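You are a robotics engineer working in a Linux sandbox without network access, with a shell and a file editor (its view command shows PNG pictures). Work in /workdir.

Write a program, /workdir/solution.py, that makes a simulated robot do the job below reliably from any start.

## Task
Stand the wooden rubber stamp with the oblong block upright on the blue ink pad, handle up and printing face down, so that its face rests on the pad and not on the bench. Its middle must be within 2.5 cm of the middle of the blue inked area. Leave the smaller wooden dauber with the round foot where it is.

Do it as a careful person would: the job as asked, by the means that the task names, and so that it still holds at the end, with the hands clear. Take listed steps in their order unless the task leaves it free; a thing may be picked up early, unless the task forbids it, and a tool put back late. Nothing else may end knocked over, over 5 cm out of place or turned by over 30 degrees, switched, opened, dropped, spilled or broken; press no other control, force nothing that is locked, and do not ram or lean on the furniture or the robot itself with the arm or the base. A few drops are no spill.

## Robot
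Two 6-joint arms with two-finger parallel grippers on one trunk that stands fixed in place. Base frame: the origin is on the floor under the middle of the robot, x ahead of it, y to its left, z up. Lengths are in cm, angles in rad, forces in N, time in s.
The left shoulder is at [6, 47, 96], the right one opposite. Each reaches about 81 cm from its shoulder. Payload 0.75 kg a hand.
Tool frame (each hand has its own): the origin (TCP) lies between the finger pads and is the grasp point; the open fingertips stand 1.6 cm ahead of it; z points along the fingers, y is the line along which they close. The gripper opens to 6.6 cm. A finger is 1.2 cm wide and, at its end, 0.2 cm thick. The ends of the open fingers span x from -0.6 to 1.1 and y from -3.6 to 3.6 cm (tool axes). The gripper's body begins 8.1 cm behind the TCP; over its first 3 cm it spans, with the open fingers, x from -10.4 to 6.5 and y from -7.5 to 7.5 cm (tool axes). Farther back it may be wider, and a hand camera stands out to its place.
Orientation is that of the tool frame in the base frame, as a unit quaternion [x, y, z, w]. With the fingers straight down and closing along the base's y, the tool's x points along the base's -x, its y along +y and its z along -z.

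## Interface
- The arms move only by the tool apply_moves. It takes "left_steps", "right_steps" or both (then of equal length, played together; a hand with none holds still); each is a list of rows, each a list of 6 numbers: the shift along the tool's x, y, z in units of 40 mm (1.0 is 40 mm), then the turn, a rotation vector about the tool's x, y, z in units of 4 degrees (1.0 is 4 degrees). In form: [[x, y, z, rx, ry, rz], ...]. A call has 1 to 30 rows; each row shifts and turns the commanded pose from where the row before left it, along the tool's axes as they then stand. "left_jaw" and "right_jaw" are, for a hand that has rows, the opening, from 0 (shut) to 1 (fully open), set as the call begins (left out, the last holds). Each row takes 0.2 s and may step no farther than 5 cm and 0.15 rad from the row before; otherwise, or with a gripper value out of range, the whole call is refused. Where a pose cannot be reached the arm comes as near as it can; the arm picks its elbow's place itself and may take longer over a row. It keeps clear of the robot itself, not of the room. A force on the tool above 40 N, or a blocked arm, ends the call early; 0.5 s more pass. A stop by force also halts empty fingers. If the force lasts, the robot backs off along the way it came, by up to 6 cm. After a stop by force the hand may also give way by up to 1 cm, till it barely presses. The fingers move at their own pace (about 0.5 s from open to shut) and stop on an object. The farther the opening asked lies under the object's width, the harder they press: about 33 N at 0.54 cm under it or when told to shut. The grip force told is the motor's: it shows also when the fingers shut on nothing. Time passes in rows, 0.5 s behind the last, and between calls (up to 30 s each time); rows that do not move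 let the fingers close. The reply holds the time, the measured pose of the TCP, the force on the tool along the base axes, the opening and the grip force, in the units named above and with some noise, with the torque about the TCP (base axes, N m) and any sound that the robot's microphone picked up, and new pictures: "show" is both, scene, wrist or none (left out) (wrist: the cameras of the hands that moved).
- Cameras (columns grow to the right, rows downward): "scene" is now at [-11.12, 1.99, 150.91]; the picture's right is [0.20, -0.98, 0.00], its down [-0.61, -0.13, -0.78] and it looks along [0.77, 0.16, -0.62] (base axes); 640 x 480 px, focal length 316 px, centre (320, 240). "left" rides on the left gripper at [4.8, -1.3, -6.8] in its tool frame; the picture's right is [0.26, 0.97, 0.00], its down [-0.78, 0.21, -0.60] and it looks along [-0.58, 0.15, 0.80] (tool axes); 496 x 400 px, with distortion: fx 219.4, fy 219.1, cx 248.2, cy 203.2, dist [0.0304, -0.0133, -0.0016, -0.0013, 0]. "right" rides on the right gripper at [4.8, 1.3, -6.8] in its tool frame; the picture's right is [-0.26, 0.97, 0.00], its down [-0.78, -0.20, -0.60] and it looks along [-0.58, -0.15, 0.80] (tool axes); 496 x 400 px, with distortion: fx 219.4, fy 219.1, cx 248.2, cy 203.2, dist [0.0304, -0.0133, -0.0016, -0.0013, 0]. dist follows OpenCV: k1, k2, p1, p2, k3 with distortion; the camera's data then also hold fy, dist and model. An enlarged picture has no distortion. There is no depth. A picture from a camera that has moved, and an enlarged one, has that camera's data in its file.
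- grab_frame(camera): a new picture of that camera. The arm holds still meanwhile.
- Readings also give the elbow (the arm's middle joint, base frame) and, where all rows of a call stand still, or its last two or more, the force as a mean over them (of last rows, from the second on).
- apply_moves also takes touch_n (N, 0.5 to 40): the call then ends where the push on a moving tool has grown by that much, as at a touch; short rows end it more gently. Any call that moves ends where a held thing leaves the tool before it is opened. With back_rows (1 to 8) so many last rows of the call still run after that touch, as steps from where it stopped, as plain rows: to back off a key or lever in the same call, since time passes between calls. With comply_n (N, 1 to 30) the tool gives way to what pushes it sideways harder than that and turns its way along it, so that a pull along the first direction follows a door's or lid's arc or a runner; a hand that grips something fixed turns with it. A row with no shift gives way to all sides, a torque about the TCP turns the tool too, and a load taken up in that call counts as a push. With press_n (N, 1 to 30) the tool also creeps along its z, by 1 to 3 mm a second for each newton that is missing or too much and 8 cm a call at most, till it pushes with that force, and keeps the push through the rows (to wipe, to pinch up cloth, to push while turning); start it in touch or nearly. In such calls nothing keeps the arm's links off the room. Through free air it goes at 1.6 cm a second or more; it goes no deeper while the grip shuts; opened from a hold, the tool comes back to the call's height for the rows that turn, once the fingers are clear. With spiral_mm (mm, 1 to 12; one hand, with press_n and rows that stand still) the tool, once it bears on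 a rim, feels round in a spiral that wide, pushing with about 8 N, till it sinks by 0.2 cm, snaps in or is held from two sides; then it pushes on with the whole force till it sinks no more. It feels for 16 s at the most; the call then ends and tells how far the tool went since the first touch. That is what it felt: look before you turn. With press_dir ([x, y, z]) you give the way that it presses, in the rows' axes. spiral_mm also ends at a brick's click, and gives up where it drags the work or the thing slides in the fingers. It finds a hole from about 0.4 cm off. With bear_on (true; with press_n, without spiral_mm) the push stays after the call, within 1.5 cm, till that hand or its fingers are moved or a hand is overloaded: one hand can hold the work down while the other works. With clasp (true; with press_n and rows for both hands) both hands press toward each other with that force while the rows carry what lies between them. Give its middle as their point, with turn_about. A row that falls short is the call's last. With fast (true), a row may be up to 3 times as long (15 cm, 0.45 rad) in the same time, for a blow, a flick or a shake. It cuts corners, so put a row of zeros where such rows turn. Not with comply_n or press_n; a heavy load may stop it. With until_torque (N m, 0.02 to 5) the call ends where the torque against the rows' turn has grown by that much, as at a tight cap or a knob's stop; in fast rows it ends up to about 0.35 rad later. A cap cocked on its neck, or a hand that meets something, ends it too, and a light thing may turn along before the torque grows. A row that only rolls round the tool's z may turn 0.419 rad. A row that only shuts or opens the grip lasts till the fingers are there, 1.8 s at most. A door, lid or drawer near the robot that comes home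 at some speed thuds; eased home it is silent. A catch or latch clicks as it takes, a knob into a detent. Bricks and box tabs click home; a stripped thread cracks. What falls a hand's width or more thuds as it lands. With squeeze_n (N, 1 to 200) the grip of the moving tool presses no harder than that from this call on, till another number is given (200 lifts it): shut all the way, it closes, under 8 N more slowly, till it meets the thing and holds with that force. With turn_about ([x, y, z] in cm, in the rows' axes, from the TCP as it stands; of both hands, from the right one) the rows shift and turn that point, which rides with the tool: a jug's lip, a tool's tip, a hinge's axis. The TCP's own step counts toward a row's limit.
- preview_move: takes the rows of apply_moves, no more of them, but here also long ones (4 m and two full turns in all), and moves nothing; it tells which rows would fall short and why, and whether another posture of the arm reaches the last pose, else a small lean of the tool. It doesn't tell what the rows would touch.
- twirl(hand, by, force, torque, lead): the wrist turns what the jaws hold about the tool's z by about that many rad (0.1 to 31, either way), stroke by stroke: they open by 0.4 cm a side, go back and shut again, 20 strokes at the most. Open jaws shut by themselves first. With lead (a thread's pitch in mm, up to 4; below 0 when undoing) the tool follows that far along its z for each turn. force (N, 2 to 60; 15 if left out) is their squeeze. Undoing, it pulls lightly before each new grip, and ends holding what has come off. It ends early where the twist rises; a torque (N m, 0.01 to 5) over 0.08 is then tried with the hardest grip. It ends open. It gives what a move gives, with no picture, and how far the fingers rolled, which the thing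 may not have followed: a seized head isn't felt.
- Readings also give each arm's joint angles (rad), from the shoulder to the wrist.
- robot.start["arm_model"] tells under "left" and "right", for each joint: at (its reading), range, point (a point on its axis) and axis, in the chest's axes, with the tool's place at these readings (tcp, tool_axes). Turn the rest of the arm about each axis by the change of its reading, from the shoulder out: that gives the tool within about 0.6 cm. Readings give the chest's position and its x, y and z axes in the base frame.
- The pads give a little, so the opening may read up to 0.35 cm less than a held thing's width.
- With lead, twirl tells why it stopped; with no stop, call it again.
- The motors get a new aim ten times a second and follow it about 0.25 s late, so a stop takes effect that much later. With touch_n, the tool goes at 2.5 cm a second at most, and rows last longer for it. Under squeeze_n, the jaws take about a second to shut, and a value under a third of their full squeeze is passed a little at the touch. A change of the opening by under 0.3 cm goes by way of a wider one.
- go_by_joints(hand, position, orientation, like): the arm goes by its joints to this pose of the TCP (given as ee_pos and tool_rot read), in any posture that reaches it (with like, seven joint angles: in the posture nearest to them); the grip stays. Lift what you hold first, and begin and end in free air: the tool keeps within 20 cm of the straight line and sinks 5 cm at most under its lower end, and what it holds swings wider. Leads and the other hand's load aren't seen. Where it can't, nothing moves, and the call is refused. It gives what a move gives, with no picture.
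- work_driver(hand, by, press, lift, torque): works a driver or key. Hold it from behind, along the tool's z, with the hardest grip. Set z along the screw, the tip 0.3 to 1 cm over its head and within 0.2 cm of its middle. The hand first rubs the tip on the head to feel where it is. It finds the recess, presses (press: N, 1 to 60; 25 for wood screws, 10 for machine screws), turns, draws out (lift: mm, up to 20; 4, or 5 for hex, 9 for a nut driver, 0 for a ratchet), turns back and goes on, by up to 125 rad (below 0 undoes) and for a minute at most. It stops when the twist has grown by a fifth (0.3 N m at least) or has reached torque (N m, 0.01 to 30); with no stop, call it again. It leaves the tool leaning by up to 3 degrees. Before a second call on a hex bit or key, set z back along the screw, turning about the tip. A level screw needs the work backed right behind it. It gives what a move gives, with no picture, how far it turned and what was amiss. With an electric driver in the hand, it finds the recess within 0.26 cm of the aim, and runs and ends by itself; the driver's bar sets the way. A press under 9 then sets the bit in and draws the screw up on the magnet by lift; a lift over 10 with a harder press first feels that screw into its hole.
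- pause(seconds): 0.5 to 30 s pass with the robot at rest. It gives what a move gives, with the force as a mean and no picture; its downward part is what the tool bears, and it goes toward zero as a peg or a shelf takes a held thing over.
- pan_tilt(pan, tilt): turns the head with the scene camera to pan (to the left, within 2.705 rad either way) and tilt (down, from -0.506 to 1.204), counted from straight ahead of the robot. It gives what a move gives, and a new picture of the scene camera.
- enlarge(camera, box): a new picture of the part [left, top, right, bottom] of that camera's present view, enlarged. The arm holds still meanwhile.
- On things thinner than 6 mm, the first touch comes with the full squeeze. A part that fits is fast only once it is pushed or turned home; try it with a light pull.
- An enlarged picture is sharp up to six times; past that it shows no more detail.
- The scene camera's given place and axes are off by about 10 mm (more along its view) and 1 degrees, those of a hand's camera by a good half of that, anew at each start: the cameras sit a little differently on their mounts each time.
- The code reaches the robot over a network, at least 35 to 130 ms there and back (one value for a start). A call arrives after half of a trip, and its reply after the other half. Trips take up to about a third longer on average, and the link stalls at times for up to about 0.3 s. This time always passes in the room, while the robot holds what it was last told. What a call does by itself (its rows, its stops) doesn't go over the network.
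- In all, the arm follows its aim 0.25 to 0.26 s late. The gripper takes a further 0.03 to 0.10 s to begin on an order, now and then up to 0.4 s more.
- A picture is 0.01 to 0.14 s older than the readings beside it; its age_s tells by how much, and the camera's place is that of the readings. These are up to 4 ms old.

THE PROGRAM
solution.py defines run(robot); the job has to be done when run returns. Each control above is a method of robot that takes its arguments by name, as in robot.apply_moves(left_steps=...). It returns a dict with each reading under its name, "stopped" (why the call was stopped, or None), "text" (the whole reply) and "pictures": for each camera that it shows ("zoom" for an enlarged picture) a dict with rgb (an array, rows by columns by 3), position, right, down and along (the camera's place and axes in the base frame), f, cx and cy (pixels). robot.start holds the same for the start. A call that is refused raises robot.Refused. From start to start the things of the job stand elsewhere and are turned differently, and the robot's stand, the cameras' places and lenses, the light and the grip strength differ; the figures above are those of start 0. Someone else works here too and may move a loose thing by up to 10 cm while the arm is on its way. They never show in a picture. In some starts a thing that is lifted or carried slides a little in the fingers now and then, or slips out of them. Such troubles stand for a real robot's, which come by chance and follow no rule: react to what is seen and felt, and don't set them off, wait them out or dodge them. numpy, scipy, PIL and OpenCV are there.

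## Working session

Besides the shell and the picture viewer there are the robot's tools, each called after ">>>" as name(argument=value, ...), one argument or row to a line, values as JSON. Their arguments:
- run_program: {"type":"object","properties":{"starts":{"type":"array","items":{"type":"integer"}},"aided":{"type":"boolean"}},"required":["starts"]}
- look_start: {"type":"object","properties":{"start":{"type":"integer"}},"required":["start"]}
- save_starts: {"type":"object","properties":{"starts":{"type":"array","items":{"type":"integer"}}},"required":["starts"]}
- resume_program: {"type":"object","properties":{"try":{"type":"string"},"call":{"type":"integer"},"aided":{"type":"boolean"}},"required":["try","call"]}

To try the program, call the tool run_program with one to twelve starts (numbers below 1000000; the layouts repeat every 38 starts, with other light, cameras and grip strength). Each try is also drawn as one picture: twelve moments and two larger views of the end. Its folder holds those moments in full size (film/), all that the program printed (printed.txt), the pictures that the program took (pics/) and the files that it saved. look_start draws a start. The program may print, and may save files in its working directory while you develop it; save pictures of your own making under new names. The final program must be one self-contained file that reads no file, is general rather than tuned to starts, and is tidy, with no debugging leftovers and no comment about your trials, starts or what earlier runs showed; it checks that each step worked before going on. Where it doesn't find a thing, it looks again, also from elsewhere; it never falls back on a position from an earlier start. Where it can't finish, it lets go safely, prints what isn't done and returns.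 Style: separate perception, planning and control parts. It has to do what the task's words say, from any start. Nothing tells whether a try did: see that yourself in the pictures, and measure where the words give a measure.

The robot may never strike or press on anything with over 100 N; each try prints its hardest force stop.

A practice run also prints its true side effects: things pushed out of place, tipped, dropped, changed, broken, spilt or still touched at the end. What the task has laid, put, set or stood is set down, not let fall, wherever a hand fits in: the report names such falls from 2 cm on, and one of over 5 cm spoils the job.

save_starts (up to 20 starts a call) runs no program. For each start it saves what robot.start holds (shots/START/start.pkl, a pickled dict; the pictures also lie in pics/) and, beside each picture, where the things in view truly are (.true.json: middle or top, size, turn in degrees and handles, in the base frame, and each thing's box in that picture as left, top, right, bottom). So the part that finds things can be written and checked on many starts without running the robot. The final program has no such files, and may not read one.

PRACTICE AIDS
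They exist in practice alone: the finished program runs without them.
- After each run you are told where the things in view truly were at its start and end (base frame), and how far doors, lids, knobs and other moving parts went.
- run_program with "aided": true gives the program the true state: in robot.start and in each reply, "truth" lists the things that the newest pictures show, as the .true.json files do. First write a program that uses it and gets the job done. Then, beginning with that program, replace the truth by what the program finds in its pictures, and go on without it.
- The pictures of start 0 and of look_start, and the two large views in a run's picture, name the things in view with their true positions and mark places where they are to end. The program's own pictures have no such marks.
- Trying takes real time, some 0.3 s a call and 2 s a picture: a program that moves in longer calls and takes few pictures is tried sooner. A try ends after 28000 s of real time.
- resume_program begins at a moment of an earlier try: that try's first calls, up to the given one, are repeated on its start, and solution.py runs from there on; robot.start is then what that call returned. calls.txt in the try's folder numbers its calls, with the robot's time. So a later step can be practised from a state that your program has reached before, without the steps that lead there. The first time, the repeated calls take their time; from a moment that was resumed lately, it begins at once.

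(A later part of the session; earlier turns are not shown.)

```bash
cd /workdir && cat src/3_planning.py
```

```text
# ======================================================================================
# Planning
# ======================================================================================

UPPER_ARM, ELBOW_OFFSET = np.hypot(5.955, 30.0), np.arctan2(5.955, 30.0)
FOREARM, HAND = 30.0, 20.0
FULL_REACH = 60.1
JOINT_LOW = np.array([-1.4, -1.5, 0.0, -2.0, 0.28, -2.92])
JOINT_HIGH = np.array([1.4, 1.2, 2.6, 2.0, 2.1, 2.92])
LEAST_DIP = 22 * DEG
LEG_COST = 3.0


def shoulder(side):
    return np.array([6.0, 47.0 * SIDES[side], 96.0])


def wrist_offset(side, tools):
    return tools[..., :3, 3] - HAND * tools[..., :3, 2] - shoulder(side)


def tool_pose(side, joints):
    swivel = turn(Z * joints[0])
    upper = swivel @ turn(Y * (joints[1] + ELBOW_OFFSET))
    fore = swivel @ turn(Y * (joints[1] + joints[2] - np.pi / 2))
    hand = fore @ turn(X * joints[3]) @ turn(Y * joints[4]) @ turn(X * joints[5]) @ turn(Y * np.pi / 2)
    return pose(hand, shoulder(side) + UPPER_ARM * upper[:, 2] + FOREARM * fore[:, 0] + HAND * hand[:, 2])


def posture(side, tools):
    """Joint angles for tool poses; a wrist beyond reach is drawn toward the shoulder."""
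    wrist = wrist_offset(side, tools)
    reach = np.minimum(norm(wrist, axis=-1), FULL_REACH)
    swivel = np.arctan2(wrist[..., 1], wrist[..., 0])
    bend = np.arccos((reach ** 2 - UPPER_ARM ** 2 - FOREARM ** 2) / (2 * UPPER_ARM * FOREARM))
    upper = (np.arctan2(norm(wrist[..., :2], axis=-1), wrist[..., 2])
             - np.arctan2(FOREARM * np.sin(bend), UPPER_ARM + FOREARM * np.cos(bend)))
    pitch = upper + bend - np.pi / 2
    ahead = np.stack([np.cos(swivel) * np.cos(pitch), np.sin(swivel) * np.cos(pitch), -np.sin(pitch)], -1)
    aside = np.stack([-np.sin(swivel), np.cos(swivel), np.zeros_like(swivel)], -1)
    hand = np.stack([ahead, aside, np.cross(ahead, aside)], -2) @ tools[..., :3, :3]
    return np.stack([swivel, upper - ELBOW_OFFSET, bend + ELBOW_OFFSET,
                     np.arctan2(hand[..., 1, 2], -hand[..., 2, 2]),
                     np.arccos(np.clip(hand[..., 0, 2], -1, 1)),
                     np.arctan2(hand[..., 0, 1], -hand[..., 0, 0])], -1)


class Slack:
    """How an arm's readings differ from where its hand is seen to be in the scene."""

    def __init__(self):
        self.rotation, self.shift = np.eye(3), np.zeros(3)
        self.doubt = 4.0

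    def as_read(self, tools):
        readings = tools.copy()
        readings[..., :3, :3] = self.rotation @ tools[..., :3, :3]
        readings[..., :3, 3] += self.shift
        return readings

    def as_seen(self, reading):
        return pose(self.rotation.T @ reading[:3, :3], reading[:3, 3] - self.shift)

    def learn(self, reading, in_scene, in_tool, anchor, trust):
        """Learn from a thing that the hand sees; its anchor point is matched exactly."""
        rotation = reading[:3, :3] @ in_tool[:3, :3] @ in_scene[:3, :3].T
        self.rotation = turn(trust * rotvec_of(rotation @ self.rotation.T)) @ self.rotation
        self.shift = self.shift + placed(self.as_seen(reading) @ in_tool, anchor) - placed(in_scene, anchor)
        self.doubt = 0.3


def hand_points(side, tools, openings):
    """Points of the fingers and of the gripper's body, for each tool pose."""
    rotations, positions = tools[..., :3, :3].swapaxes(-1, -2), tools[..., None, :3, 3]
    finger = np.unique(np.vstack(finger_parts(0, whole=True)[3:]), axis=0)
    finger = finger + np.asarray(openings)[..., None, None] * Y / 2
    fingers = np.concatenate([finger, finger * (1, -1, 1)], axis=-2)
    return fingers @ rotations + positions, body_points(side) @ rotations + positions


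@dataclass
class Grasp:
    """A way to take the stamp, in the stamp's frame."""
    tool: np.ndarray  # the tool's pose as the fingers begin to close
    grip: np.ndarray  # its pose once the fingers have squared the stamp
    pinch: np.ndarray  # the point between the pads
    opening: float
    width: float
    cost: float


def knob_grasps(stamp, step, dips, depths, openings):
    """Grasps of the knob with level jaws that close more across the handle than along it."""
    grasps = []
    for azimuth, dip in product(lying_yaw(stamp) + np.arange(90, 450, step) * DEG, dips):
        rotation = stamp[:3, :3].T @ hand_rotation(azimuth, dip * DEG)
        skew = np.arcsin(min(abs(rotation[2, 1]), 1)) / DEG
        for depth, opening in product(depths, openings) if skew < 50 else ():
            tool = pose(rotation, KNOB - rotation @ (0.2, 0, depth))
            cost = (skew / 25) ** 2 + 2 * (depth - 0.3) ** 2 + 0.5 * (5.2 - opening)
            grasps.append(Grasp(tool, tool, KNOB, opening, 2 * KNOB_RADIUS, cost))
    return grasps


def block_grasps(stamp, skews, dips, rises, depths):
    """Grasps of a lying stamp by one end of its block, between the face and the back."""
    grasps = []
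    for end, skew, dip in product((0, 180), skews, dips) if nearest_rest(stamp)[0] is ON_SIDE else ():
        rotations = [ON_SIDE.T @ hand_rotation((end + extra) * DEG, dip * DEG) for extra in (skew, 0)]
        for rise, depth in product(rises, depths):
            pinch = np.array([-2.5 * np.cos(end * DEG), -rise, BLOCK_THICKNESS / 2])
            tool, grip = (pose(rotation, pinch - rotation @ (0.1, 0, depth)) for rotation in rotations)
            cost = (skew / 22) ** 2 + rise + 2 * (depth - 0.4)
            grasps.append(Grasp(tool, grip, pinch, 4.2, BLOCK_THICKNESS, cost))
    return grasps


def gap_to_stamp(side, tools, openings):
    """How far the open hand, at poses in the stamp's frame, keeps off the block and the neck."""
    points = np.concatenate(hand_points(side, tools, openings), axis=-2)
    half = np.array([3.1, 1.6, BLOCK_THICKNESS / 2])
    off_block = (np.abs(points - Z * half[2]) - half).max(axis=-1)
    off_neck = norm(points - Z * np.clip(points[..., 2:], 0, KNOB[2]), axis=-1) - 0.85
    return np.minimum(off_block, off_neck).min(axis=-1)


@dataclass
class Placement:
    tool: np.ndarray
    on_pad: bool
    cost: float


@dataclass
class Leg:
    side: str
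    grasp: Grasp
    cost: float


class Planner:
    """Rates the places where the stamp can be set down by the cost of finishing from there."""

    def __init__(self, scene, slacks):
        self.scene, self.bench, self.slacks = scene, scene.bench, slacks
        self.goals, self.goal_costs = self._goals()
        self.relays, self.relay_costs = self._relays()

    def clearance(self, points, layer):
        return (points[..., 2] - self.bench.at(layer, points)).min(axis=-1)

    def strain(self, side, tools, openings):
        """The cost of holding the tool at these poses; infinite where it cannot be done."""
        readings = self.slacks[side].as_read(tools)
        reach = norm(wrist_offset(side, readings), axis=-1)
        near = (reach < FULL_REACH + self.slacks[side].doubt) & (tools[..., 2, 2] < -np.sin(LEAST_DIP))
        joints = posture(side, readings[near])
        margin = np.minimum(joints - JOINT_LOW, JOINT_HIGH - joints).min(axis=-1)
        fingers, body = hand_points(side, tools[near], np.broadcast_to(openings, near.shape)[near])
        tips = self.clearance(fingers, self.bench.heights)
        below = self.clearance(body, self.bench.heights)
        around = self.clearance(body, self.bench.wide_heights)
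        cost = (np.interp(reach[near], (55, 58, 59.6, 60.1, 64), (0, 0.5, 1.4, 3, 15))
                + np.interp(margin, (0, 0.1), (0.5, 0)) + np.interp(tips, (-0.3, 0.1, 0.5), (10, 2, 0))
                + np.interp(below, (0.3, 1, 2), (3, 0.8, 0)) + np.interp(around, (-2, 1), (3, 0)))
        costs = np.full(near.shape, np.inf)
        costs[near] = np.where((margin > 0) & (tips > -0.3) & (below > 0.3), cost, np.inf)
        return costs

    def _goals(self):
        pad = self.scene.pad
        shifts = [(0, 0, 0), (1.2, 0, 0), (-1.2, 0, 0), (0, 0.9, 0), (0, -0.9, 0)]
        goals = np.array([pad @ pose(turn(Z * yaw * DEG), shift) for yaw in range(0, 360, 5) for shift in shifts])
        spare = -np.array([overhang(pad, goal) for goal in goals])
        return goals, 1.5 * norm(goals[:, :3, 3] - pad[:3, 3], axis=1) + 1.5 * np.maximum(1.2 - spare, 0) ** 2

    def _relays(self):
        """Bare spots to lay the stamp down for a new grasp, rated by value iteration."""
        bench, rest = self.bench, nearest_rest(self.scene.stamp)[0]
        spots = np.array(list(product(range(45, 76, 3), range(-54, 55, 3), (0,))), float)
        room, inland = bench.at(bench.room, spots), bench.at(bench.inland, spots)
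        risk = 0.4 * np.maximum(8.5 - room, 0) + 0.2 * np.maximum(10 - inland, 0)
        risk += 0.015 * norm(spots[:, :2] - self.scene.stamp[:2, 3], axis=1)
        free = (room > 6) & (inland > 7)
        turned = [resting(turn(Z * yaw * DEG) @ rest, np.zeros(2), bench.level) for yaw in range(0, 360, 15)]
        relays = np.array([shifted(frame, spot) for spot in spots[free] for frame in turned]).reshape(-1, 4, 4)
        risk = np.repeat(risk[free], len(turned))

        dips = (38, 46, 54, 70)
        grasps = knob_grasps(turned[0], 15, dips, (0.5,), (5.2,)) + block_grasps(turned[0], (-20, 0, 20), dips, (0.2,), (0.4,))
        tools, grips, openings, widths, costs = (np.array([getattr(grasp, name) for grasp in grasps])
                                                 for name in ("tool", "grip", "opening", "width", "cost"))
        take, lay, stand = [], [], []
        for side in SIDES:
            take.append(self.strain(side, relays[:, None] @ tools, openings) + costs)
            lay.append(self.strain(side, relays[:, None] @ grips, widths))
            stand.append(self.strain(side, self.goals[:, None] @ grips, widths) + self.goal_costs[:, None])
        take, lay, stand = np.hstack(take), np.hstack(lay), np.hstack(stand).min(axis=0)
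        values = np.full(len(relays), np.inf)
        for _ in range(3):
            onward = np.minimum(stand, (lay + values[:, None]).min(axis=0, initial=np.inf))
            values = LEG_COST + risk + (take + onward).min(axis=1)
        return relays[np.isfinite(values)], values[np.isfinite(values)]

    def placement(self, side, grip, width, near=None, on_pad=(True, False)):
        """The best place to set down the stamp so gripped, preferring tool poses near a given one."""
        options = []
        for kind in on_pad:
            targets, values = (self.goals, self.goal_costs) if kind else (self.relays, self.relay_costs)
            tools = targets @ grip
            costs = self.strain(side, tools, width) + values
            if near is not None:
                costs += 0.6 * np.abs(self.posture(side, tools) - self.posture(side, near)).sum(axis=1)
                costs += 0.1 * norm(tools[:, :2, 3] - near[:2, 3], axis=1)
            options += [Placement(tools[k], kind, costs[k]) for k in np.argsort(costs)[:1] if costs[k] < np.inf]
        return min(options, key=lambda option: option.cost, default=None)

    def next_leg(self, failures=(), side_in_use=None):
        """The arm and grasp that begin the cheapest chain; grasps like failed ones cost more."""
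        stamp, dips = self.scene.stamp, (26, 29, 32, 35, 38, 42, 46, 50, 55, 60, 70, 80)
        step = 10 if lean(stamp) < 40 * DEG else 5
        grasps = (knob_grasps(stamp, step, dips, (0.3, 0.5, 0.8, 1.1), (5.2, 4.3))
                  + block_grasps(stamp, range(-45, 46, step), dips, (0.2, 0.6, 1.0), (0.4, 0.9)))
        tools, openings, costs = (np.array([getattr(grasp, name) for grasp in grasps])
                                  for name in ("tool", "opening", "cost"))
        choice = Leg(None, None, np.inf)
        for side in SIDES:
            takes = self.strain(side, stamp @ tools, openings) + costs + (side_in_use not in (None, side))
            takes += np.interp(gap_to_stamp(side, tools, openings), (0, 0.5), (2, 0), left=np.inf)
            for failed in failures:
                takes += 1.5 * (failed.side == side) * np.exp(-norm(tools - failed.grasp.tool, axis=(1, 2)) ** 2)
            order = np.argsort(takes)
            _, firsts = np.unique(tools[order, :3, :3], axis=0, return_index=True)
            for k in order[np.sort(firsts)]:
                if takes[k] >= choice.cost:
                    break
                placement = self.placement(side, grasps[k].grip, grasps[k].width)
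                if placement and takes[k] + placement.cost < choice.cost:
                    choice = Leg(side, grasps[k], takes[k] + placement.cost)
        return choice if choice.grasp else None

    def posture(self, side, tools):
        return posture(side, self.slacks[side].as_read(tools))

    def pad_viewpoint(self, side, placement, view):
        """A pose near the placement, over the bench, from which the loaded hand sees most of the ink."""
        rim = placed(self.scene.pad, box(np.linspace(-1, 1, 7), np.linspace(-1, 1, 5), (0,)) * (*INK_HALF, 0))
        tools = np.array([shifted(placement.tool, turn(Z * angle * DEG) @ (radius, 0, 4.5))
                          for radius in (3, 6, 9) for angle in range(0, 360, 30)])
        seen = np.array([view.visible(placed(inv(tool), rim)).mean() for tool in tools])
        near_edge = np.maximum(6 - self.bench.at(self.bench.inland, tools[:, :3, 3]), 0)
        detour = np.abs(self.posture(side, tools) - self.posture(side, placement.tool)).sum(axis=1)
        strain = np.minimum(self.strain(side, tools, 2 * KNOB_RADIUS), 20)
        return tools[np.argmin(0.1 * strain + 0.1 * near_edge + 0.1 * detour - seen)]

    def route(self, side, start, tool, held=None):
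        """Postures from the start to the tool pose; the shoulder lifts hand and load over what is in the way."""
        def air(joints):
            frame = self.slacks[side].as_seen(tool_pose(side, joints))
            load = [] if held is None else [placed(frame @ held, STAMP_POINTS)]
            return self.clearance(np.vstack([*hand_points(side, frame, FULL_OPENING), *load]), self.bench.wide_heights)

        postures = sweep(side, start, self.posture(side, tool))
        along = np.linspace(0, 1, len(postures) + 1)[1:]
        first, last = min(air(start), 3.0), min(air(postures[-1]), 3.0)
        wanted = np.interp(along, (0, 0.2, 0.8, 1), (first, 3.0, 3.0, last))
        lifts = np.maximum(wanted - [air(joints) for joints in postures], 0)
        rows = np.arange(len(lifts))
        lifts = (lifts[:, None] - 0.8 * np.abs(rows[:, None] - rows)).max(axis=0)
        return [raised(side, joints, lift) for joints, lift in zip(postures, lifts)] + postures[-1:]


def raised(side, joints, height):
    """The posture with the tool lifted by the shoulder alone."""
    lever = norm((tool_pose(side, joints)[:3, 3] - shoulder(side))[:2])
    return joints - np.eye(6)[1] * height / lever


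def sweep(side, start, end):
    """Postures on the way from joint angles to joint angles, easing in and out."""
    distance = norm(tool_pose(side, end)[:3, 3] - tool_pose(side, start)[:3, 3])
    count = int(max(distance / 2.2, norm(end - start) / 0.1)) + 3
    return [start + (end - start) * np.sin(share * np.pi / 2) ** 2 for share in np.linspace(0, 1, count + 1)[1:]]
```

```bash
cd /workdir && cat src/4_control.py; cat build.sh wrapper.py tracer.py brief.sh
```

```text
# ======================================================================================
# Control
# ======================================================================================

# How far each joint comes to rest from its command, when it last moved down and up.
FRICTION_LAG = np.array([[0.003, 0.034, 0.002, 0.002, 0.012, 0.002],
                         [-0.003, -0.002, -0.012, -0.002, 0.002, -0.002]])
MILD_STOP = 45
APPROACH = ((3.0, 2.0, 0.7), (0.8, 0.9, 0.45), (0.0, 0.0, 0.35))  # back, up and tolerance
MOST_ROUNDS = 14


class Setback(Exception):
    """A step did not work out, so the bench has to be looked at anew."""


class Arm:
    """Moves one arm through postures, making up for the friction in its joints."""

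    def __init__(self, robot, side):
        self.robot, self.side = robot, side
        self.read(robot.start)
        self.command, self.aim = self.reading, self.joints
        self.lag, self.way = FRICTION_LAG.copy(), np.zeros(6, int)
        self.slack = Slack()
        self.mount = inv(self.reading) @ camera_pose(robot.start["pictures"][side])

    def read(self, reply):
        self.reading = pose(Rotation.from_quat(reply[f"{self.side}_tool_rot"]).as_matrix(),
                            reply[f"{self.side}_ee_pos"])
        mirror = -SIDES[self.side]
        self.joints = np.delete(reply[f"{self.side}_joint angles"], 2) * (mirror, 1, 1, mirror, 1, mirror)
        self.opening = reply[f"{self.side}_gripper_width"]

    @property
    def tool(self):
        return self.slack.as_seen(self.reading)

    def send(self, aims, opening=None):
        """Lead the commanded joints through the aims; False if a mild force stop cut that short."""
        frames = [self.command]
        for aim in aims + aims[-1:]:
            frames += waypoints(frames[-1], tool_pose(self.side, aim), 4.5, 0.14)
        changes = [inv(before) @ after for before, after in zip(frames, frames[1:])]
        rows = [np.r_[change[:3, 3] / 4, rotvec_of(change[:3, :3]) / (4 * DEG)].tolist() for change in changes]
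        jaw = {} if opening is None else {f"{self.side}_jaw": opening / FULL_OPENING}
        for first in range(0, len(rows), 30):
            reply = self.robot.apply_moves(**{f"{self.side}_steps": rows[first:first + 30]}, **jaw)
            self.read(reply)
            if reply["stopped"] or "commanded pose is now" in reply["text"]:
                self.command, self.aim = self.reading, self.joints
                force = re.search(r"limit at (\d+) N", reply["stopped"] or "")
                if force and int(force[1]) <= MILD_STOP:
                    return False
                raise Setback(reply["stopped"] or "the arm fell short of its aim")
        self.command, self.aim = frames[-1], aims[-1]
        return True

    def aims_for(self, postures):
        aims, last = [], self.joints
        for joints in postures:
            moves = np.abs(joints - last) > 0.001
            self.way, last = np.where(moves, joints > last, self.way), np.where(moves, joints, last)
            aims.append(joints - self.lag[self.way, range(6)])
        return aims

    def play(self, postures, opening=None):
        """Go through the postures. Near full stretch, friction alone trips the force stop,
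        so the move goes on after a mild stop for as long as the arm gets anywhere."""
        stalls = 0
        for _ in range(25):
            before = self.joints
            if self.send(self.aims_for(postures), opening):
                self.lag[self.way, range(6)] = self.joints - self.aim
                self.lag = np.clip(self.lag, FRICTION_LAG - 0.022, FRICTION_LAG + 0.022)
                return
            stalls = stalls + 1 if norm(self.joints - before) < 0.008 else 0
            if stalls > 3:
                break
            postures = postures[np.argmin(norm(postures - self.joints, axis=1)) + 1:] or postures[-1:]
        raise Setback("something holds the arm back")

    def swing(self, tool, opening=None):
        self.play(sweep(self.side, self.joints, posture(self.side, tool)), opening)

    def glide(self, tool, step=0.6):
        self.play([posture(self.side, self.slack.as_read(frame)) for frame in waypoints(self.tool, tool, step, 0.06)])

    def rise(self, height):
        self.play([raised(self.side, self.joints, lift) for lift in np.linspace(0, height, int(height) + 3)[1:]])

    def creep(self, height):
        self.send([raised(self.side, self.aim, height * share) for share in (0.5, 1)])

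    def set_opening(self, opening):
        if not any(self.send([self.aim] * 3, opening) for _ in range(3)):
            raise Setback("something holds the fingers back")

    def look(self):
        """What the hand's camera sees, in the tool frame, with the fingers masked."""
        reply = self.robot.grab_frame(camera=self.side)
        view = View(reply["pictures"][self.side], self.mount)
        view.hide(finger_parts(self.opening, whole=True), np.eye(4), 0.1)
        return view

    def park(self):
        self.swing(pose(hand_rotation(-10 * DEG * SIDES[self.side], 70 * DEG), (36, 48 * SIDES[self.side], 110)),
                   FULL_OPENING)

    def calibrate(self):
        """Find how the camera sits on the hand, from the fingers against changing backgrounds."""
        sign = SIDES[self.side]
        views = [View(self.robot.start["pictures"][self.side], self.mount)]
        for azimuth, dip, x, y in ((25, 78, 42, 32), (10, 70, 38, 46), (30, 85, 48, 26), (5, 80, 48, 40)):
            self.swing(pose(hand_rotation(-sign * azimuth * DEG, dip * DEG), (x, sign * y, 110)), FULL_OPENING)
            views.append(self.look())
            mount = calibrate_mount(views) if len(views) > 2 else None
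            if mount is not None:
                self.mount = mount
                return


class Surveyor:
    """Finds the pad and the stamp with the head, or else from above with a hand."""

    def __init__(self, robot, arms):
        self.robot, self.arms = robot, arms

    def survey(self):
        for pan in (0.03, 0.45, -0.35):
            scene = self.study("scene", self.robot.pan_tilt(pan=pan, tilt=0.75))
            if scene:
                return scene
        for side, arm in self.arms.items():
            arm.swing(pose(hand_rotation(-20 * DEG * SIDES[side], 88 * DEG), (48, 26 * SIDES[side], 112)))
            scene = self.study(side, self.robot.grab_frame(camera=side))
            arm.park()
            if scene:
                return scene
        return None

    def study(self, camera, reply):
        picture = reply["pictures"][camera]
        lens = Lens(picture, camera_pose(picture))

        def enlarged(middle, share):
            half = lens.size * np.clip(share, 1 / 6, 1) / 2
            middle = np.clip(middle, half, lens.size - half)
            corners = [int(round(edge)) for edge in (*(middle - half), *(middle + half))]
            return self.robot.enlarge(camera=camera, box=corners)["pictures"]["zoom"]

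        def find(spots, locate):
            found = best([])
            for spot in spots:
                close = enlarged(lens.project(spot), 28 * lens.pixels_per_cm(spot) / lens.size[0])
                found = best([found, locate(View(close, lens.frame, wide.cast), spot)])
                if found.match > 0.8:
                    break
            return found.frame if found.match > 0.7 else None

        if camera == "scene":
            halves = [enlarged(lens.size * (across, 0.5), 0.5) for across in (0.25, 0.75)]
            picture = {**halves[0], "rgb": np.hstack([half["rgb"] for half in halves])}
        wide = View(picture, lens.frame)
        pad = find(candidate_spots(wide, wide.ink(), ROUGH_BENCH_HEIGHT + INK_HEIGHT, 4, 80), locate_pad)
        if pad is None:
            return None
        stamp = find(candidate_spots(wide, wide.wood(), pad[2, 3] + 0.5, 5, 50),
                     lambda view, spot: locate_stamp(view, spot, pad))
        return None if stamp is None else Scene(pad, stamp, BenchMap(wide, pad, stamp))


class Transfer:
    """One leg: take the stamp, carry it and set it down, checking each step by sight and feel."""

    def __init__(self, arms, planner, leg, failures):
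        self.arms, self.planner, self.scene, self.leg, self.failures = arms, planner, planner.scene, leg, failures
        self.held = None

    @property
    def arm(self):
        return self.arms[self.leg.side]

    def carry_out(self):
        self.hover()
        self.approach()
        self.take()
        placement = self.carry()
        self.set_down(placement)
        self.let_go()

    def travel(self, tool, opening=None):
        self.arm.play(self.planner.route(self.leg.side, self.arm.joints, tool, self.held), opening)

    def grasp_pose(self, back, up):
        tool = self.scene.stamp @ self.leg.grasp.tool
        return shifted(tool, up * Z - back * tool[:3, 2])

    def sight(self, name, shape, frame, anchor, view, mask, shift, trust):
        """Correct the arm's slack from a thing in the hand's view, unless that thing has moved."""
        guess = inv(self.arm.tool) @ frame
        seen = track(view, shape, mask, guess, shift, 0.1)
        jump = norm(placed(seen.frame, anchor) - placed(guess, anchor))
        twist = norm(rotvec_of(seen.frame[:3, :3] @ guess[:3, :3].T))
        if seen.match < 0.75 or jump > 1.8 * shift or twist > 16 * DEG:
            raise Setback(f"the {name} is not where it was")
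        self.arm.slack.learn(self.arm.reading, frame, seen.frame, anchor, trust)

    def sight_stamp(self, shift, trust):
        view = self.arm.look()
        self.sight("stamp", STAMP, self.scene.stamp, self.leg.grasp.pinch, view, view.wood(), shift, trust)

    def hover(self):
        """Look at the stamp from a hand's breadth away, and plan again with the slack so found."""
        for attempt in range(3):
            self.travel(self.grasp_pose(10, 2.5), self.leg.grasp.opening)
            self.sight_stamp(3.2, 0.8)
            before, hovering = self.arm, self.grasp_pose(10, 2.5)
            if attempt < 2:
                self.leg = self.planner.next_leg(self.failures, self.leg.side) or self.leg
            if self.arm is not before:
                before.park()
            elif norm(self.grasp_pose(10, 2.5)[:3, 3] - hovering[:3, 3]) < 4:
                return

    def approach(self):
        self.arm.set_opening(self.leg.grasp.opening)
        for back, up, tolerance in APPROACH:
            target = self.grasp_pose(back, up)
            for _ in range(4):
                self.arm.glide(target)
                self.sight_stamp(1.0, 0.25 * up)
                miss = norm(self.arm.tool[:3, 3] - target[:3, 3])
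                if miss < tolerance:
                    break
            if miss > 2.5 * tolerance:
                raise Setback("the hand does not get to the stamp")

    def take(self):
        held = inv(self.leg.grasp.grip)
        self.arm.set_opening(0)
        if abs(self.arm.opening - self.leg.grasp.width + 0.15) > 0.55:
            raise Setback("the fingers missed the stamp")
        self.held = held
        self.arm.rise(3.5)

    def check_hold(self):
        """Measure how the stamp sits in the fingers; gives the view with the stamp masked."""
        view = self.arm.look()
        seen = track_held(view, self.held, self.leg.grasp.pinch)
        if self.arm.opening < 0.8:
            self.held = None
            raise Setback("the stamp slipped out of the fingers")
        if seen.match < 0.7:
            raise Setback("the stamp sits oddly in the fingers")
        self.held = seen.frame
        view.hide(STAMP.parts, self.held, 0.3)
        return view

    def placement(self, **options):
        placement = self.planner.placement(self.leg.side, inv(self.held), self.leg.grasp.width, **options)
        if placement is None:
            raise Setback("no place is within reach with this hold")
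        return placement

    def carry(self):
        """Bring the stamp over its place, till it hangs there as it is to rest."""
        view = self.check_hold()
        placement = self.placement()
        if placement.on_pad:
            self.travel(self.planner.pad_viewpoint(self.leg.side, placement, view))
            view = self.check_hold()
            self.sight("pad", INK, self.scene.pad, np.zeros(3), view, view.ink(), 2.5, 0.7)
        for _ in range(5):
            placement = self.placement(near=placement.tool, on_pad=(placement.on_pad,))
            above = shifted(placement.tool, 2.5 * Z)
            change = inv(self.arm.tool) @ above
            if norm(change[:3, 3]) < 0.8 and norm(rotvec_of(change[:3, :3])) < 5 * DEG:
                break
            self.travel(above)
            self.check_hold()
        return placement

    def set_down(self, placement):
        for height in (1.7, 1.1):
            self.arm.glide(shifted(placement.tool, height * Z), 0.3)
        self.touch_down(placement.tool[2, 3])

    def touch_down(self, height):
        """Sink in small steps till the arm stops following; that is expected with the tool at the height."""
        arm, shortfall = self.arm, 0.0
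        while shortfall < (0.4 if arm.tool[2, 3] < height + 0.8 else 1.0):
            before = arm.tool[2, 3]
            if before < height - 2.5:
                break
            arm.creep(-0.3)
            shortfall = max(0.0, shortfall + 0.26 - (before - arm.tool[2, 3]))
        arm.creep(shortfall)

    def let_go(self):
        arm = self.arm
        arm.set_opening(self.leg.grasp.opening)
        self.held = None
        arm.rise(2.5)
        arm.glide(shifted(arm.tool, 4 * Z - 4 * arm.tool[:3, 2]), 1.2)

    def break_off(self):
        """Put down what is held, as safely as can be, and lift the hand clear."""
        arm = self.arm
        if self.held is not None and arm.opening > 0.8:
            with suppress(Setback):
                arm.rise(1.5)
                placement = self.placement(on_pad=(False,))
                self.travel(shifted(placement.tool, 2.5 * Z))
            with suppress(Setback):
                air = self.planner.clearance(placed(arm.tool @ self.held, STAMP_POINTS), self.scene.bench.heights)
                self.set_down(Placement(shifted(arm.tool, -air * Z), False, 0))
        for _ in range(3):
            with suppress(Setback):
                self.let_go()
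                return


def run(robot):
    arms = {side: Arm(robot, side) for side in SIDES}
    slacks = {side: arm.slack for side, arm in arms.items()}
    surveyor = Surveyor(robot, arms)
    for arm in arms.values():
        arm.calibrate()
        arm.park()
    failures, touch_ups = [], 0
    for round_number in range(MOST_ROUNDS + 1):
        scene = surveyor.survey()
        if scene is None:
            print("Not done: the stamp or the ink pad is nowhere to be seen.")
            return
        touch_ups += scene.standing
        finished = scene.done or (scene.standing and touch_ups > 1) or round_number == MOST_ROUNDS
        planner = None if finished else Planner(scene, slacks)
        leg = planner and planner.next_leg(failures)
        if not leg:
            break
        transfer = Transfer(arms, planner, leg, failures)
        try:
            transfer.carry_out()
            failures = []
        except Setback as setback:
            print(f"Starting over: {setback}.")
            failures.append(transfer.leg)
            transfer.break_off()
        transfer.arm.park()
    if scene.standing:
        print(f"Done: the stamp stands on the pad, {scene.offset:.1f} cm from the middle of the ink.")
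    else:
        print("Not done: the stamp could not be stood on the ink pad.")
#!/bin/bash
# build core.py from the parts; "final" makes it solution.py, otherwise the tracing wrapper is used
cd /workdir
python - <<'PY'
import glob
open('core.py','w').write('\n\n\n'.join(open(f).read().strip('\n') for f in sorted(glob.glob('src/[0-9]_*.py')))+'\n')
PY
if [ "$1" = final ]; then cp core.py solution.py; else cp wrapper.py solution.py; fi
python -c "import core"
import sys; sys.path.insert(0,'/workdir')
import tracer
def run(robot): tracer.run(robot)
"""dev only: wraps core with tracing"""
import pickle,time,functools,traceback,cv2,numpy as np
import core
from core import *
np.set_printoptions(precision=2,suppress=True,linewidth=200)
F=None;ST={'n':0,'truth':None,'k':0}
def T(*a): print(*a,file=F,flush=True)
def eul(t):
    z=t[:3,2];az=heading(z);dip=np.arcsin(-z[2]);r=rotvec_of(hand_rotation(az,dip).T@t[:3,:3])[2]
    return '%s az%.0f dip%.0f roll%.0f'%(t[:3,3],az/DEG,dip/DEG,r/DEG)
def sdesc(s): return 'mid %s yaw %.0f tilt %.0f roll %.0f'%(placed(s,STAMP_MIDDLE),nearest_rest(s)[1]/DEG,lean(s)/DEG,np.arcsin(s[2,0])/DEG)
class Log:
    def __init__(s,robot): s._r=robot;s.start=robot.start;s.Refused=robot.Refused;s.log=[('start',{},robot.start)]
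    def __getattr__(s,n):
        f=getattr(s._r,n)
        def g(**kw):
            r=f(**kw);s.log.append((n,kw,r));ST['n']+=1
            if n=='apply_moves':
                sd='left' if 'left_steps' in kw else 'right'
                extra=[l for l in r['text'].split('\n') if not l.startswith(('left_','right_','left joints allow','right joints allow','chest','clock','head'))]
                T('      #%d t%.1f %s rows%d p%s F%s w%.2f/%.0f'%(ST['n'],r['clock'],sd[0],len(kw[sd+'_steps']),r[sd+'_ee_pos'],np.round(r[sd+'_ft_force']).astype(int),r[sd+'_gripper_width'],r[sd+'_finger_force']),extra or '')
            for t in r.get('truth') or []:
                if t['name']=='rubber stamp':
                    d=(t['centre'],t['yaw'],t['tilt'],t['foot_top_z'][0])
                    if d!=ST['truth']: T('      TRUE stamp',*d);ST['truth']=d
                if t['name']=='ink pad' and 'top' in t and (t['top'],t['yaw'])!=ST.get('pad'): ST['pad']=(t['top'],t['yaw']);T('      TRUE pad',*ST['pad'])
            return r
        return g
def hook(owner,name,after=None,before=None):
    f=getattr(owner,name)
    @functools.wraps(f)
    def g(*a,**k):
        if before: before(*a,**k)
        t=time.process_time();r=f(*a,**k);ST['dt']=time.process_time()-t
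        if after: after(r,*a,**k)
        return r
    setattr(owner,name,g)
def overlay(view,shape,frame,mask,guess=None):
    im=np.clip(view.image[...,::-1],0,255).astype(np.uint8).copy()
    for m,c in ((view.hidden,(255,128,0)),(mask,(0,0,255)),(view.cover(shape.parts,frame),(0,255,0))):
        b=border(m);im[b[:,1],b[:,0]]=c
    cv2.imwrite('ov_%03d%s.jpg'%(ST['n'],'' if shape is STAMP else 'p'),im)
def a_track(r,view,shape,mask,guess,*a):
    if ST.get('inheld'): return
    p=KNOB if shape is STAMP else np.zeros(3)
    T('    track#%d %s match %.3f at %s jump %s twist %s'%(ST['n'],'stamp' if shape is STAMP else 'pad',r.match,placed(r.frame,p),placed(r.frame,p)-placed(guess,p),rotvec_of(r.frame[:3,:3]@guess[:3,:3].T)/DEG));overlay(view,shape,r.frame,mask)
def a_held(r,view,held,pinch):
    ST['inheld']=0
    T('    held#%d match %.3f pinch %s twist %s'%(ST['n'],r.match,placed(r.frame,pinch),rotvec_of(r.frame[:3,:3]@held[:3,:3].T)/DEG));overlay(view,STAMP,r.frame,view.wood())
def a_leg(r,self,*a,**k):
    if r is None: return T('  LEG none')
    p=self.placement(r.side,r.grasp.grip,r.grasp.width)
    T('  LEG %s %s cost %.1f (grasp %.1f) open %.1f %s -> %s %s [%.1fs]'%(r.side,'knob' if r.grasp.width>2 else 'block',r.cost,r.grasp.cost,r.grasp.opening,eul(self.scene.stamp@r.grasp.tool),'PAD' if p.on_pad else 'relay',eul(p.tool),ST['dt']))
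def install():
    hook(core,'track',a_track);hook(core,'track_held',a_held,lambda *a:ST.update(inheld=1))
    hook(core,'calibrate_mount',lambda r,v:T('  mount',None if r is None else r[:3,3]-v[0].frame[:3,3]))
    hook(core,'locate_pad',lambda r,v,s:T('  pad match %.3f'%r.match,r.frame[:3,3],'yaw %.0f'%(heading(r.frame[:3,0])/DEG)))
    hook(core,'locate_stamp',lambda r,v,s,p:(T('  STAMP match %.3f'%r.match,sdesc(r.frame)),overlay(v,STAMP,r.frame,v.wood())))
    hook(Planner,'__init__',lambda r,s,*a:T('  planner %d relays [%.1fs]'%(len(s.relays),ST['dt'])))
    hook(Planner,'next_leg',a_leg)
    hook(Slack,'learn',lambda r,s,*a:T('    slack',s.shift,rotvec_of(s.rotation)/DEG))
    hook(Transfer,'placement',lambda r,s,**k:T('    placement %s cost %.1f %s; stamp now %s'%('PAD' if r.on_pad else 'relay',r.cost,eul(r.tool),sdesc(s.arm.tool@s.held))))
    hook(Arm,'play',lambda r,s,p,*a,**k:T('        err',s.reading[:3,3]-tool_pose(s.side,p[-1])[:3,3],'dq',np.round((s.joints-p[-1])*1e3).astype(int),'way',s.way,'lag',np.round(s.lag[s.way,range(6)]*1e3).astype(int)))
    for n in ('hover','approach','take','carry','set_down','let_go','break_off'): hook(Transfer,n,before=lambda *a,n=n,**k:T('  --',n))
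    hook(Transfer,'touch_down',lambda r,s,h:T('    touched at %.2f'%(s.arm.tool[2,3]-h)))
    def peek(s,p):
        r=s.arm.robot;pic=[x for n,k,x in r.log if n=='pan_tilt'][-1]['pictures']['scene'];u,v=Lens(pic,camera_pose(pic)).project(placed(s.arm.tool@s.held,STAMP_MIDDLE))
        z=r.enlarge(camera='scene',box=[int(u-53),int(v-40),int(u+53),int(v+40)])
        pickle.dump(dict(reply=z,tool=s.arm.tool,held=s.held,side=s.leg.side,opening=s.arm.opening,pad=s.scene.pad),open('peek_%03d.pkl'%ST['n'],'wb'))
    hook(Transfer,'set_down',before=peek)
    core.print=lambda *a:(print(*a),T('PRINT',*a))
def run(robot):
    global F
    F=open('trace.txt','w');install();robot=Log(robot)
    try: core.run(robot)
    except BaseException:
        T(traceback.format_exc());raise
    finally: pickle.dump(robot.log,open('log.pkl','wb'))
#!/bin/bash
for d in "$@"; do echo "== $d stops=$(grep -c 'stopped in' $d/trace.txt)"; grep -E 'LEG|PRINT|touched|Error|mount None|STAMP' $d/trace.txt | uniq | cut -c1-175; done
```

```bash
cd /workdir && cat badov.py mont.py tmp/ed.py; ls runs | tail -30; nproc; cp core.py tmp/core_009.py; python badov.py 16 runs/009_*
```

```text
import sys,re,os,subprocess
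fs=[]
for d in sys.argv[2:]:
    last=None;k=0
    for l in open(d+'/trace.txt'):
        m=re.search(r'(track|held)#(\d+)( pad)?',l)
        if m: last='%s/ov_%03d%s.jpg'%(d,int(m[2]),'p' if m[3] else '')
        if 'PRINT Start' in l and last and k<int(sys.argv[1]): fs.append(last);k+=1
subprocess.run(['python','mont.py','tmp/a.png','4','480']+fs[:16])
import cv2,sys,numpy as np,os
out,cols,w=sys.argv[1],int(sys.argv[2]),int(sys.argv[3]); fs=sys.argv[4:]
h=int(w*0.8); ims=[]
for f in fs:
    im=cv2.imread(f); s=min(w/im.shape[1],h/im.shape[0]); im=cv2.resize(im,None,fx=s,fy=s,interpolation=cv2.INTER_AREA)
    c=np.zeros((h,w,3),np.uint8); c[:im.shape[0],:im.shape[1]]=im[:h,:w]
    p=f.split('/'); lab=(p[1].split('_')[-1]+' ' if p[0]=='runs' else '')+p[-1][:-4]
    cv2.putText(c,lab,(3,14),0,0.45,(0,0,0),3);cv2.putText(c,lab,(3,14),0,0.45,(0,255,255),1); ims.append(c)
while len(ims)%cols: ims.append(np.zeros((h,w,3),np.uint8))
cv2.imwrite(out,np.vstack([np.hstack(ims[k:k+cols]) for k in range(0,len(ims),cols)]))
def edit(path,*pairs):
    s=open('/workdir/'+path).read()
    for a,b in zip(pairs[::2],pairs[1::2]):
        if isinstance(a,tuple):
            i=s.index(a[0]);j=s.index(a[1],i) if a[1] else len(s);s=s[:i]+b+s[j:]
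        else:
            assert s.count(a)==1,(s.count(a),a);s=s.replace(a,b)
    open('/workdir/'+path,'w').write(s)
G,P,PL,C='src/1_geometry.py','src/2_perception.py','src/3_planning.py','src/4_control.py'
006_start11
006_start13
006_start14
006_start16
006_start18
006_start24
006_start25
006_start27
006_start34
006_start5
006_start7
007_start11
007_start24
007_start34
008_start11
008_start13
008_start16
008_start24
009_start0
009_start1
009_start11
009_start13
009_start14
009_start16
009_start18
009_start2
009_start27
009_start3
009_start4
009_start7
2
```

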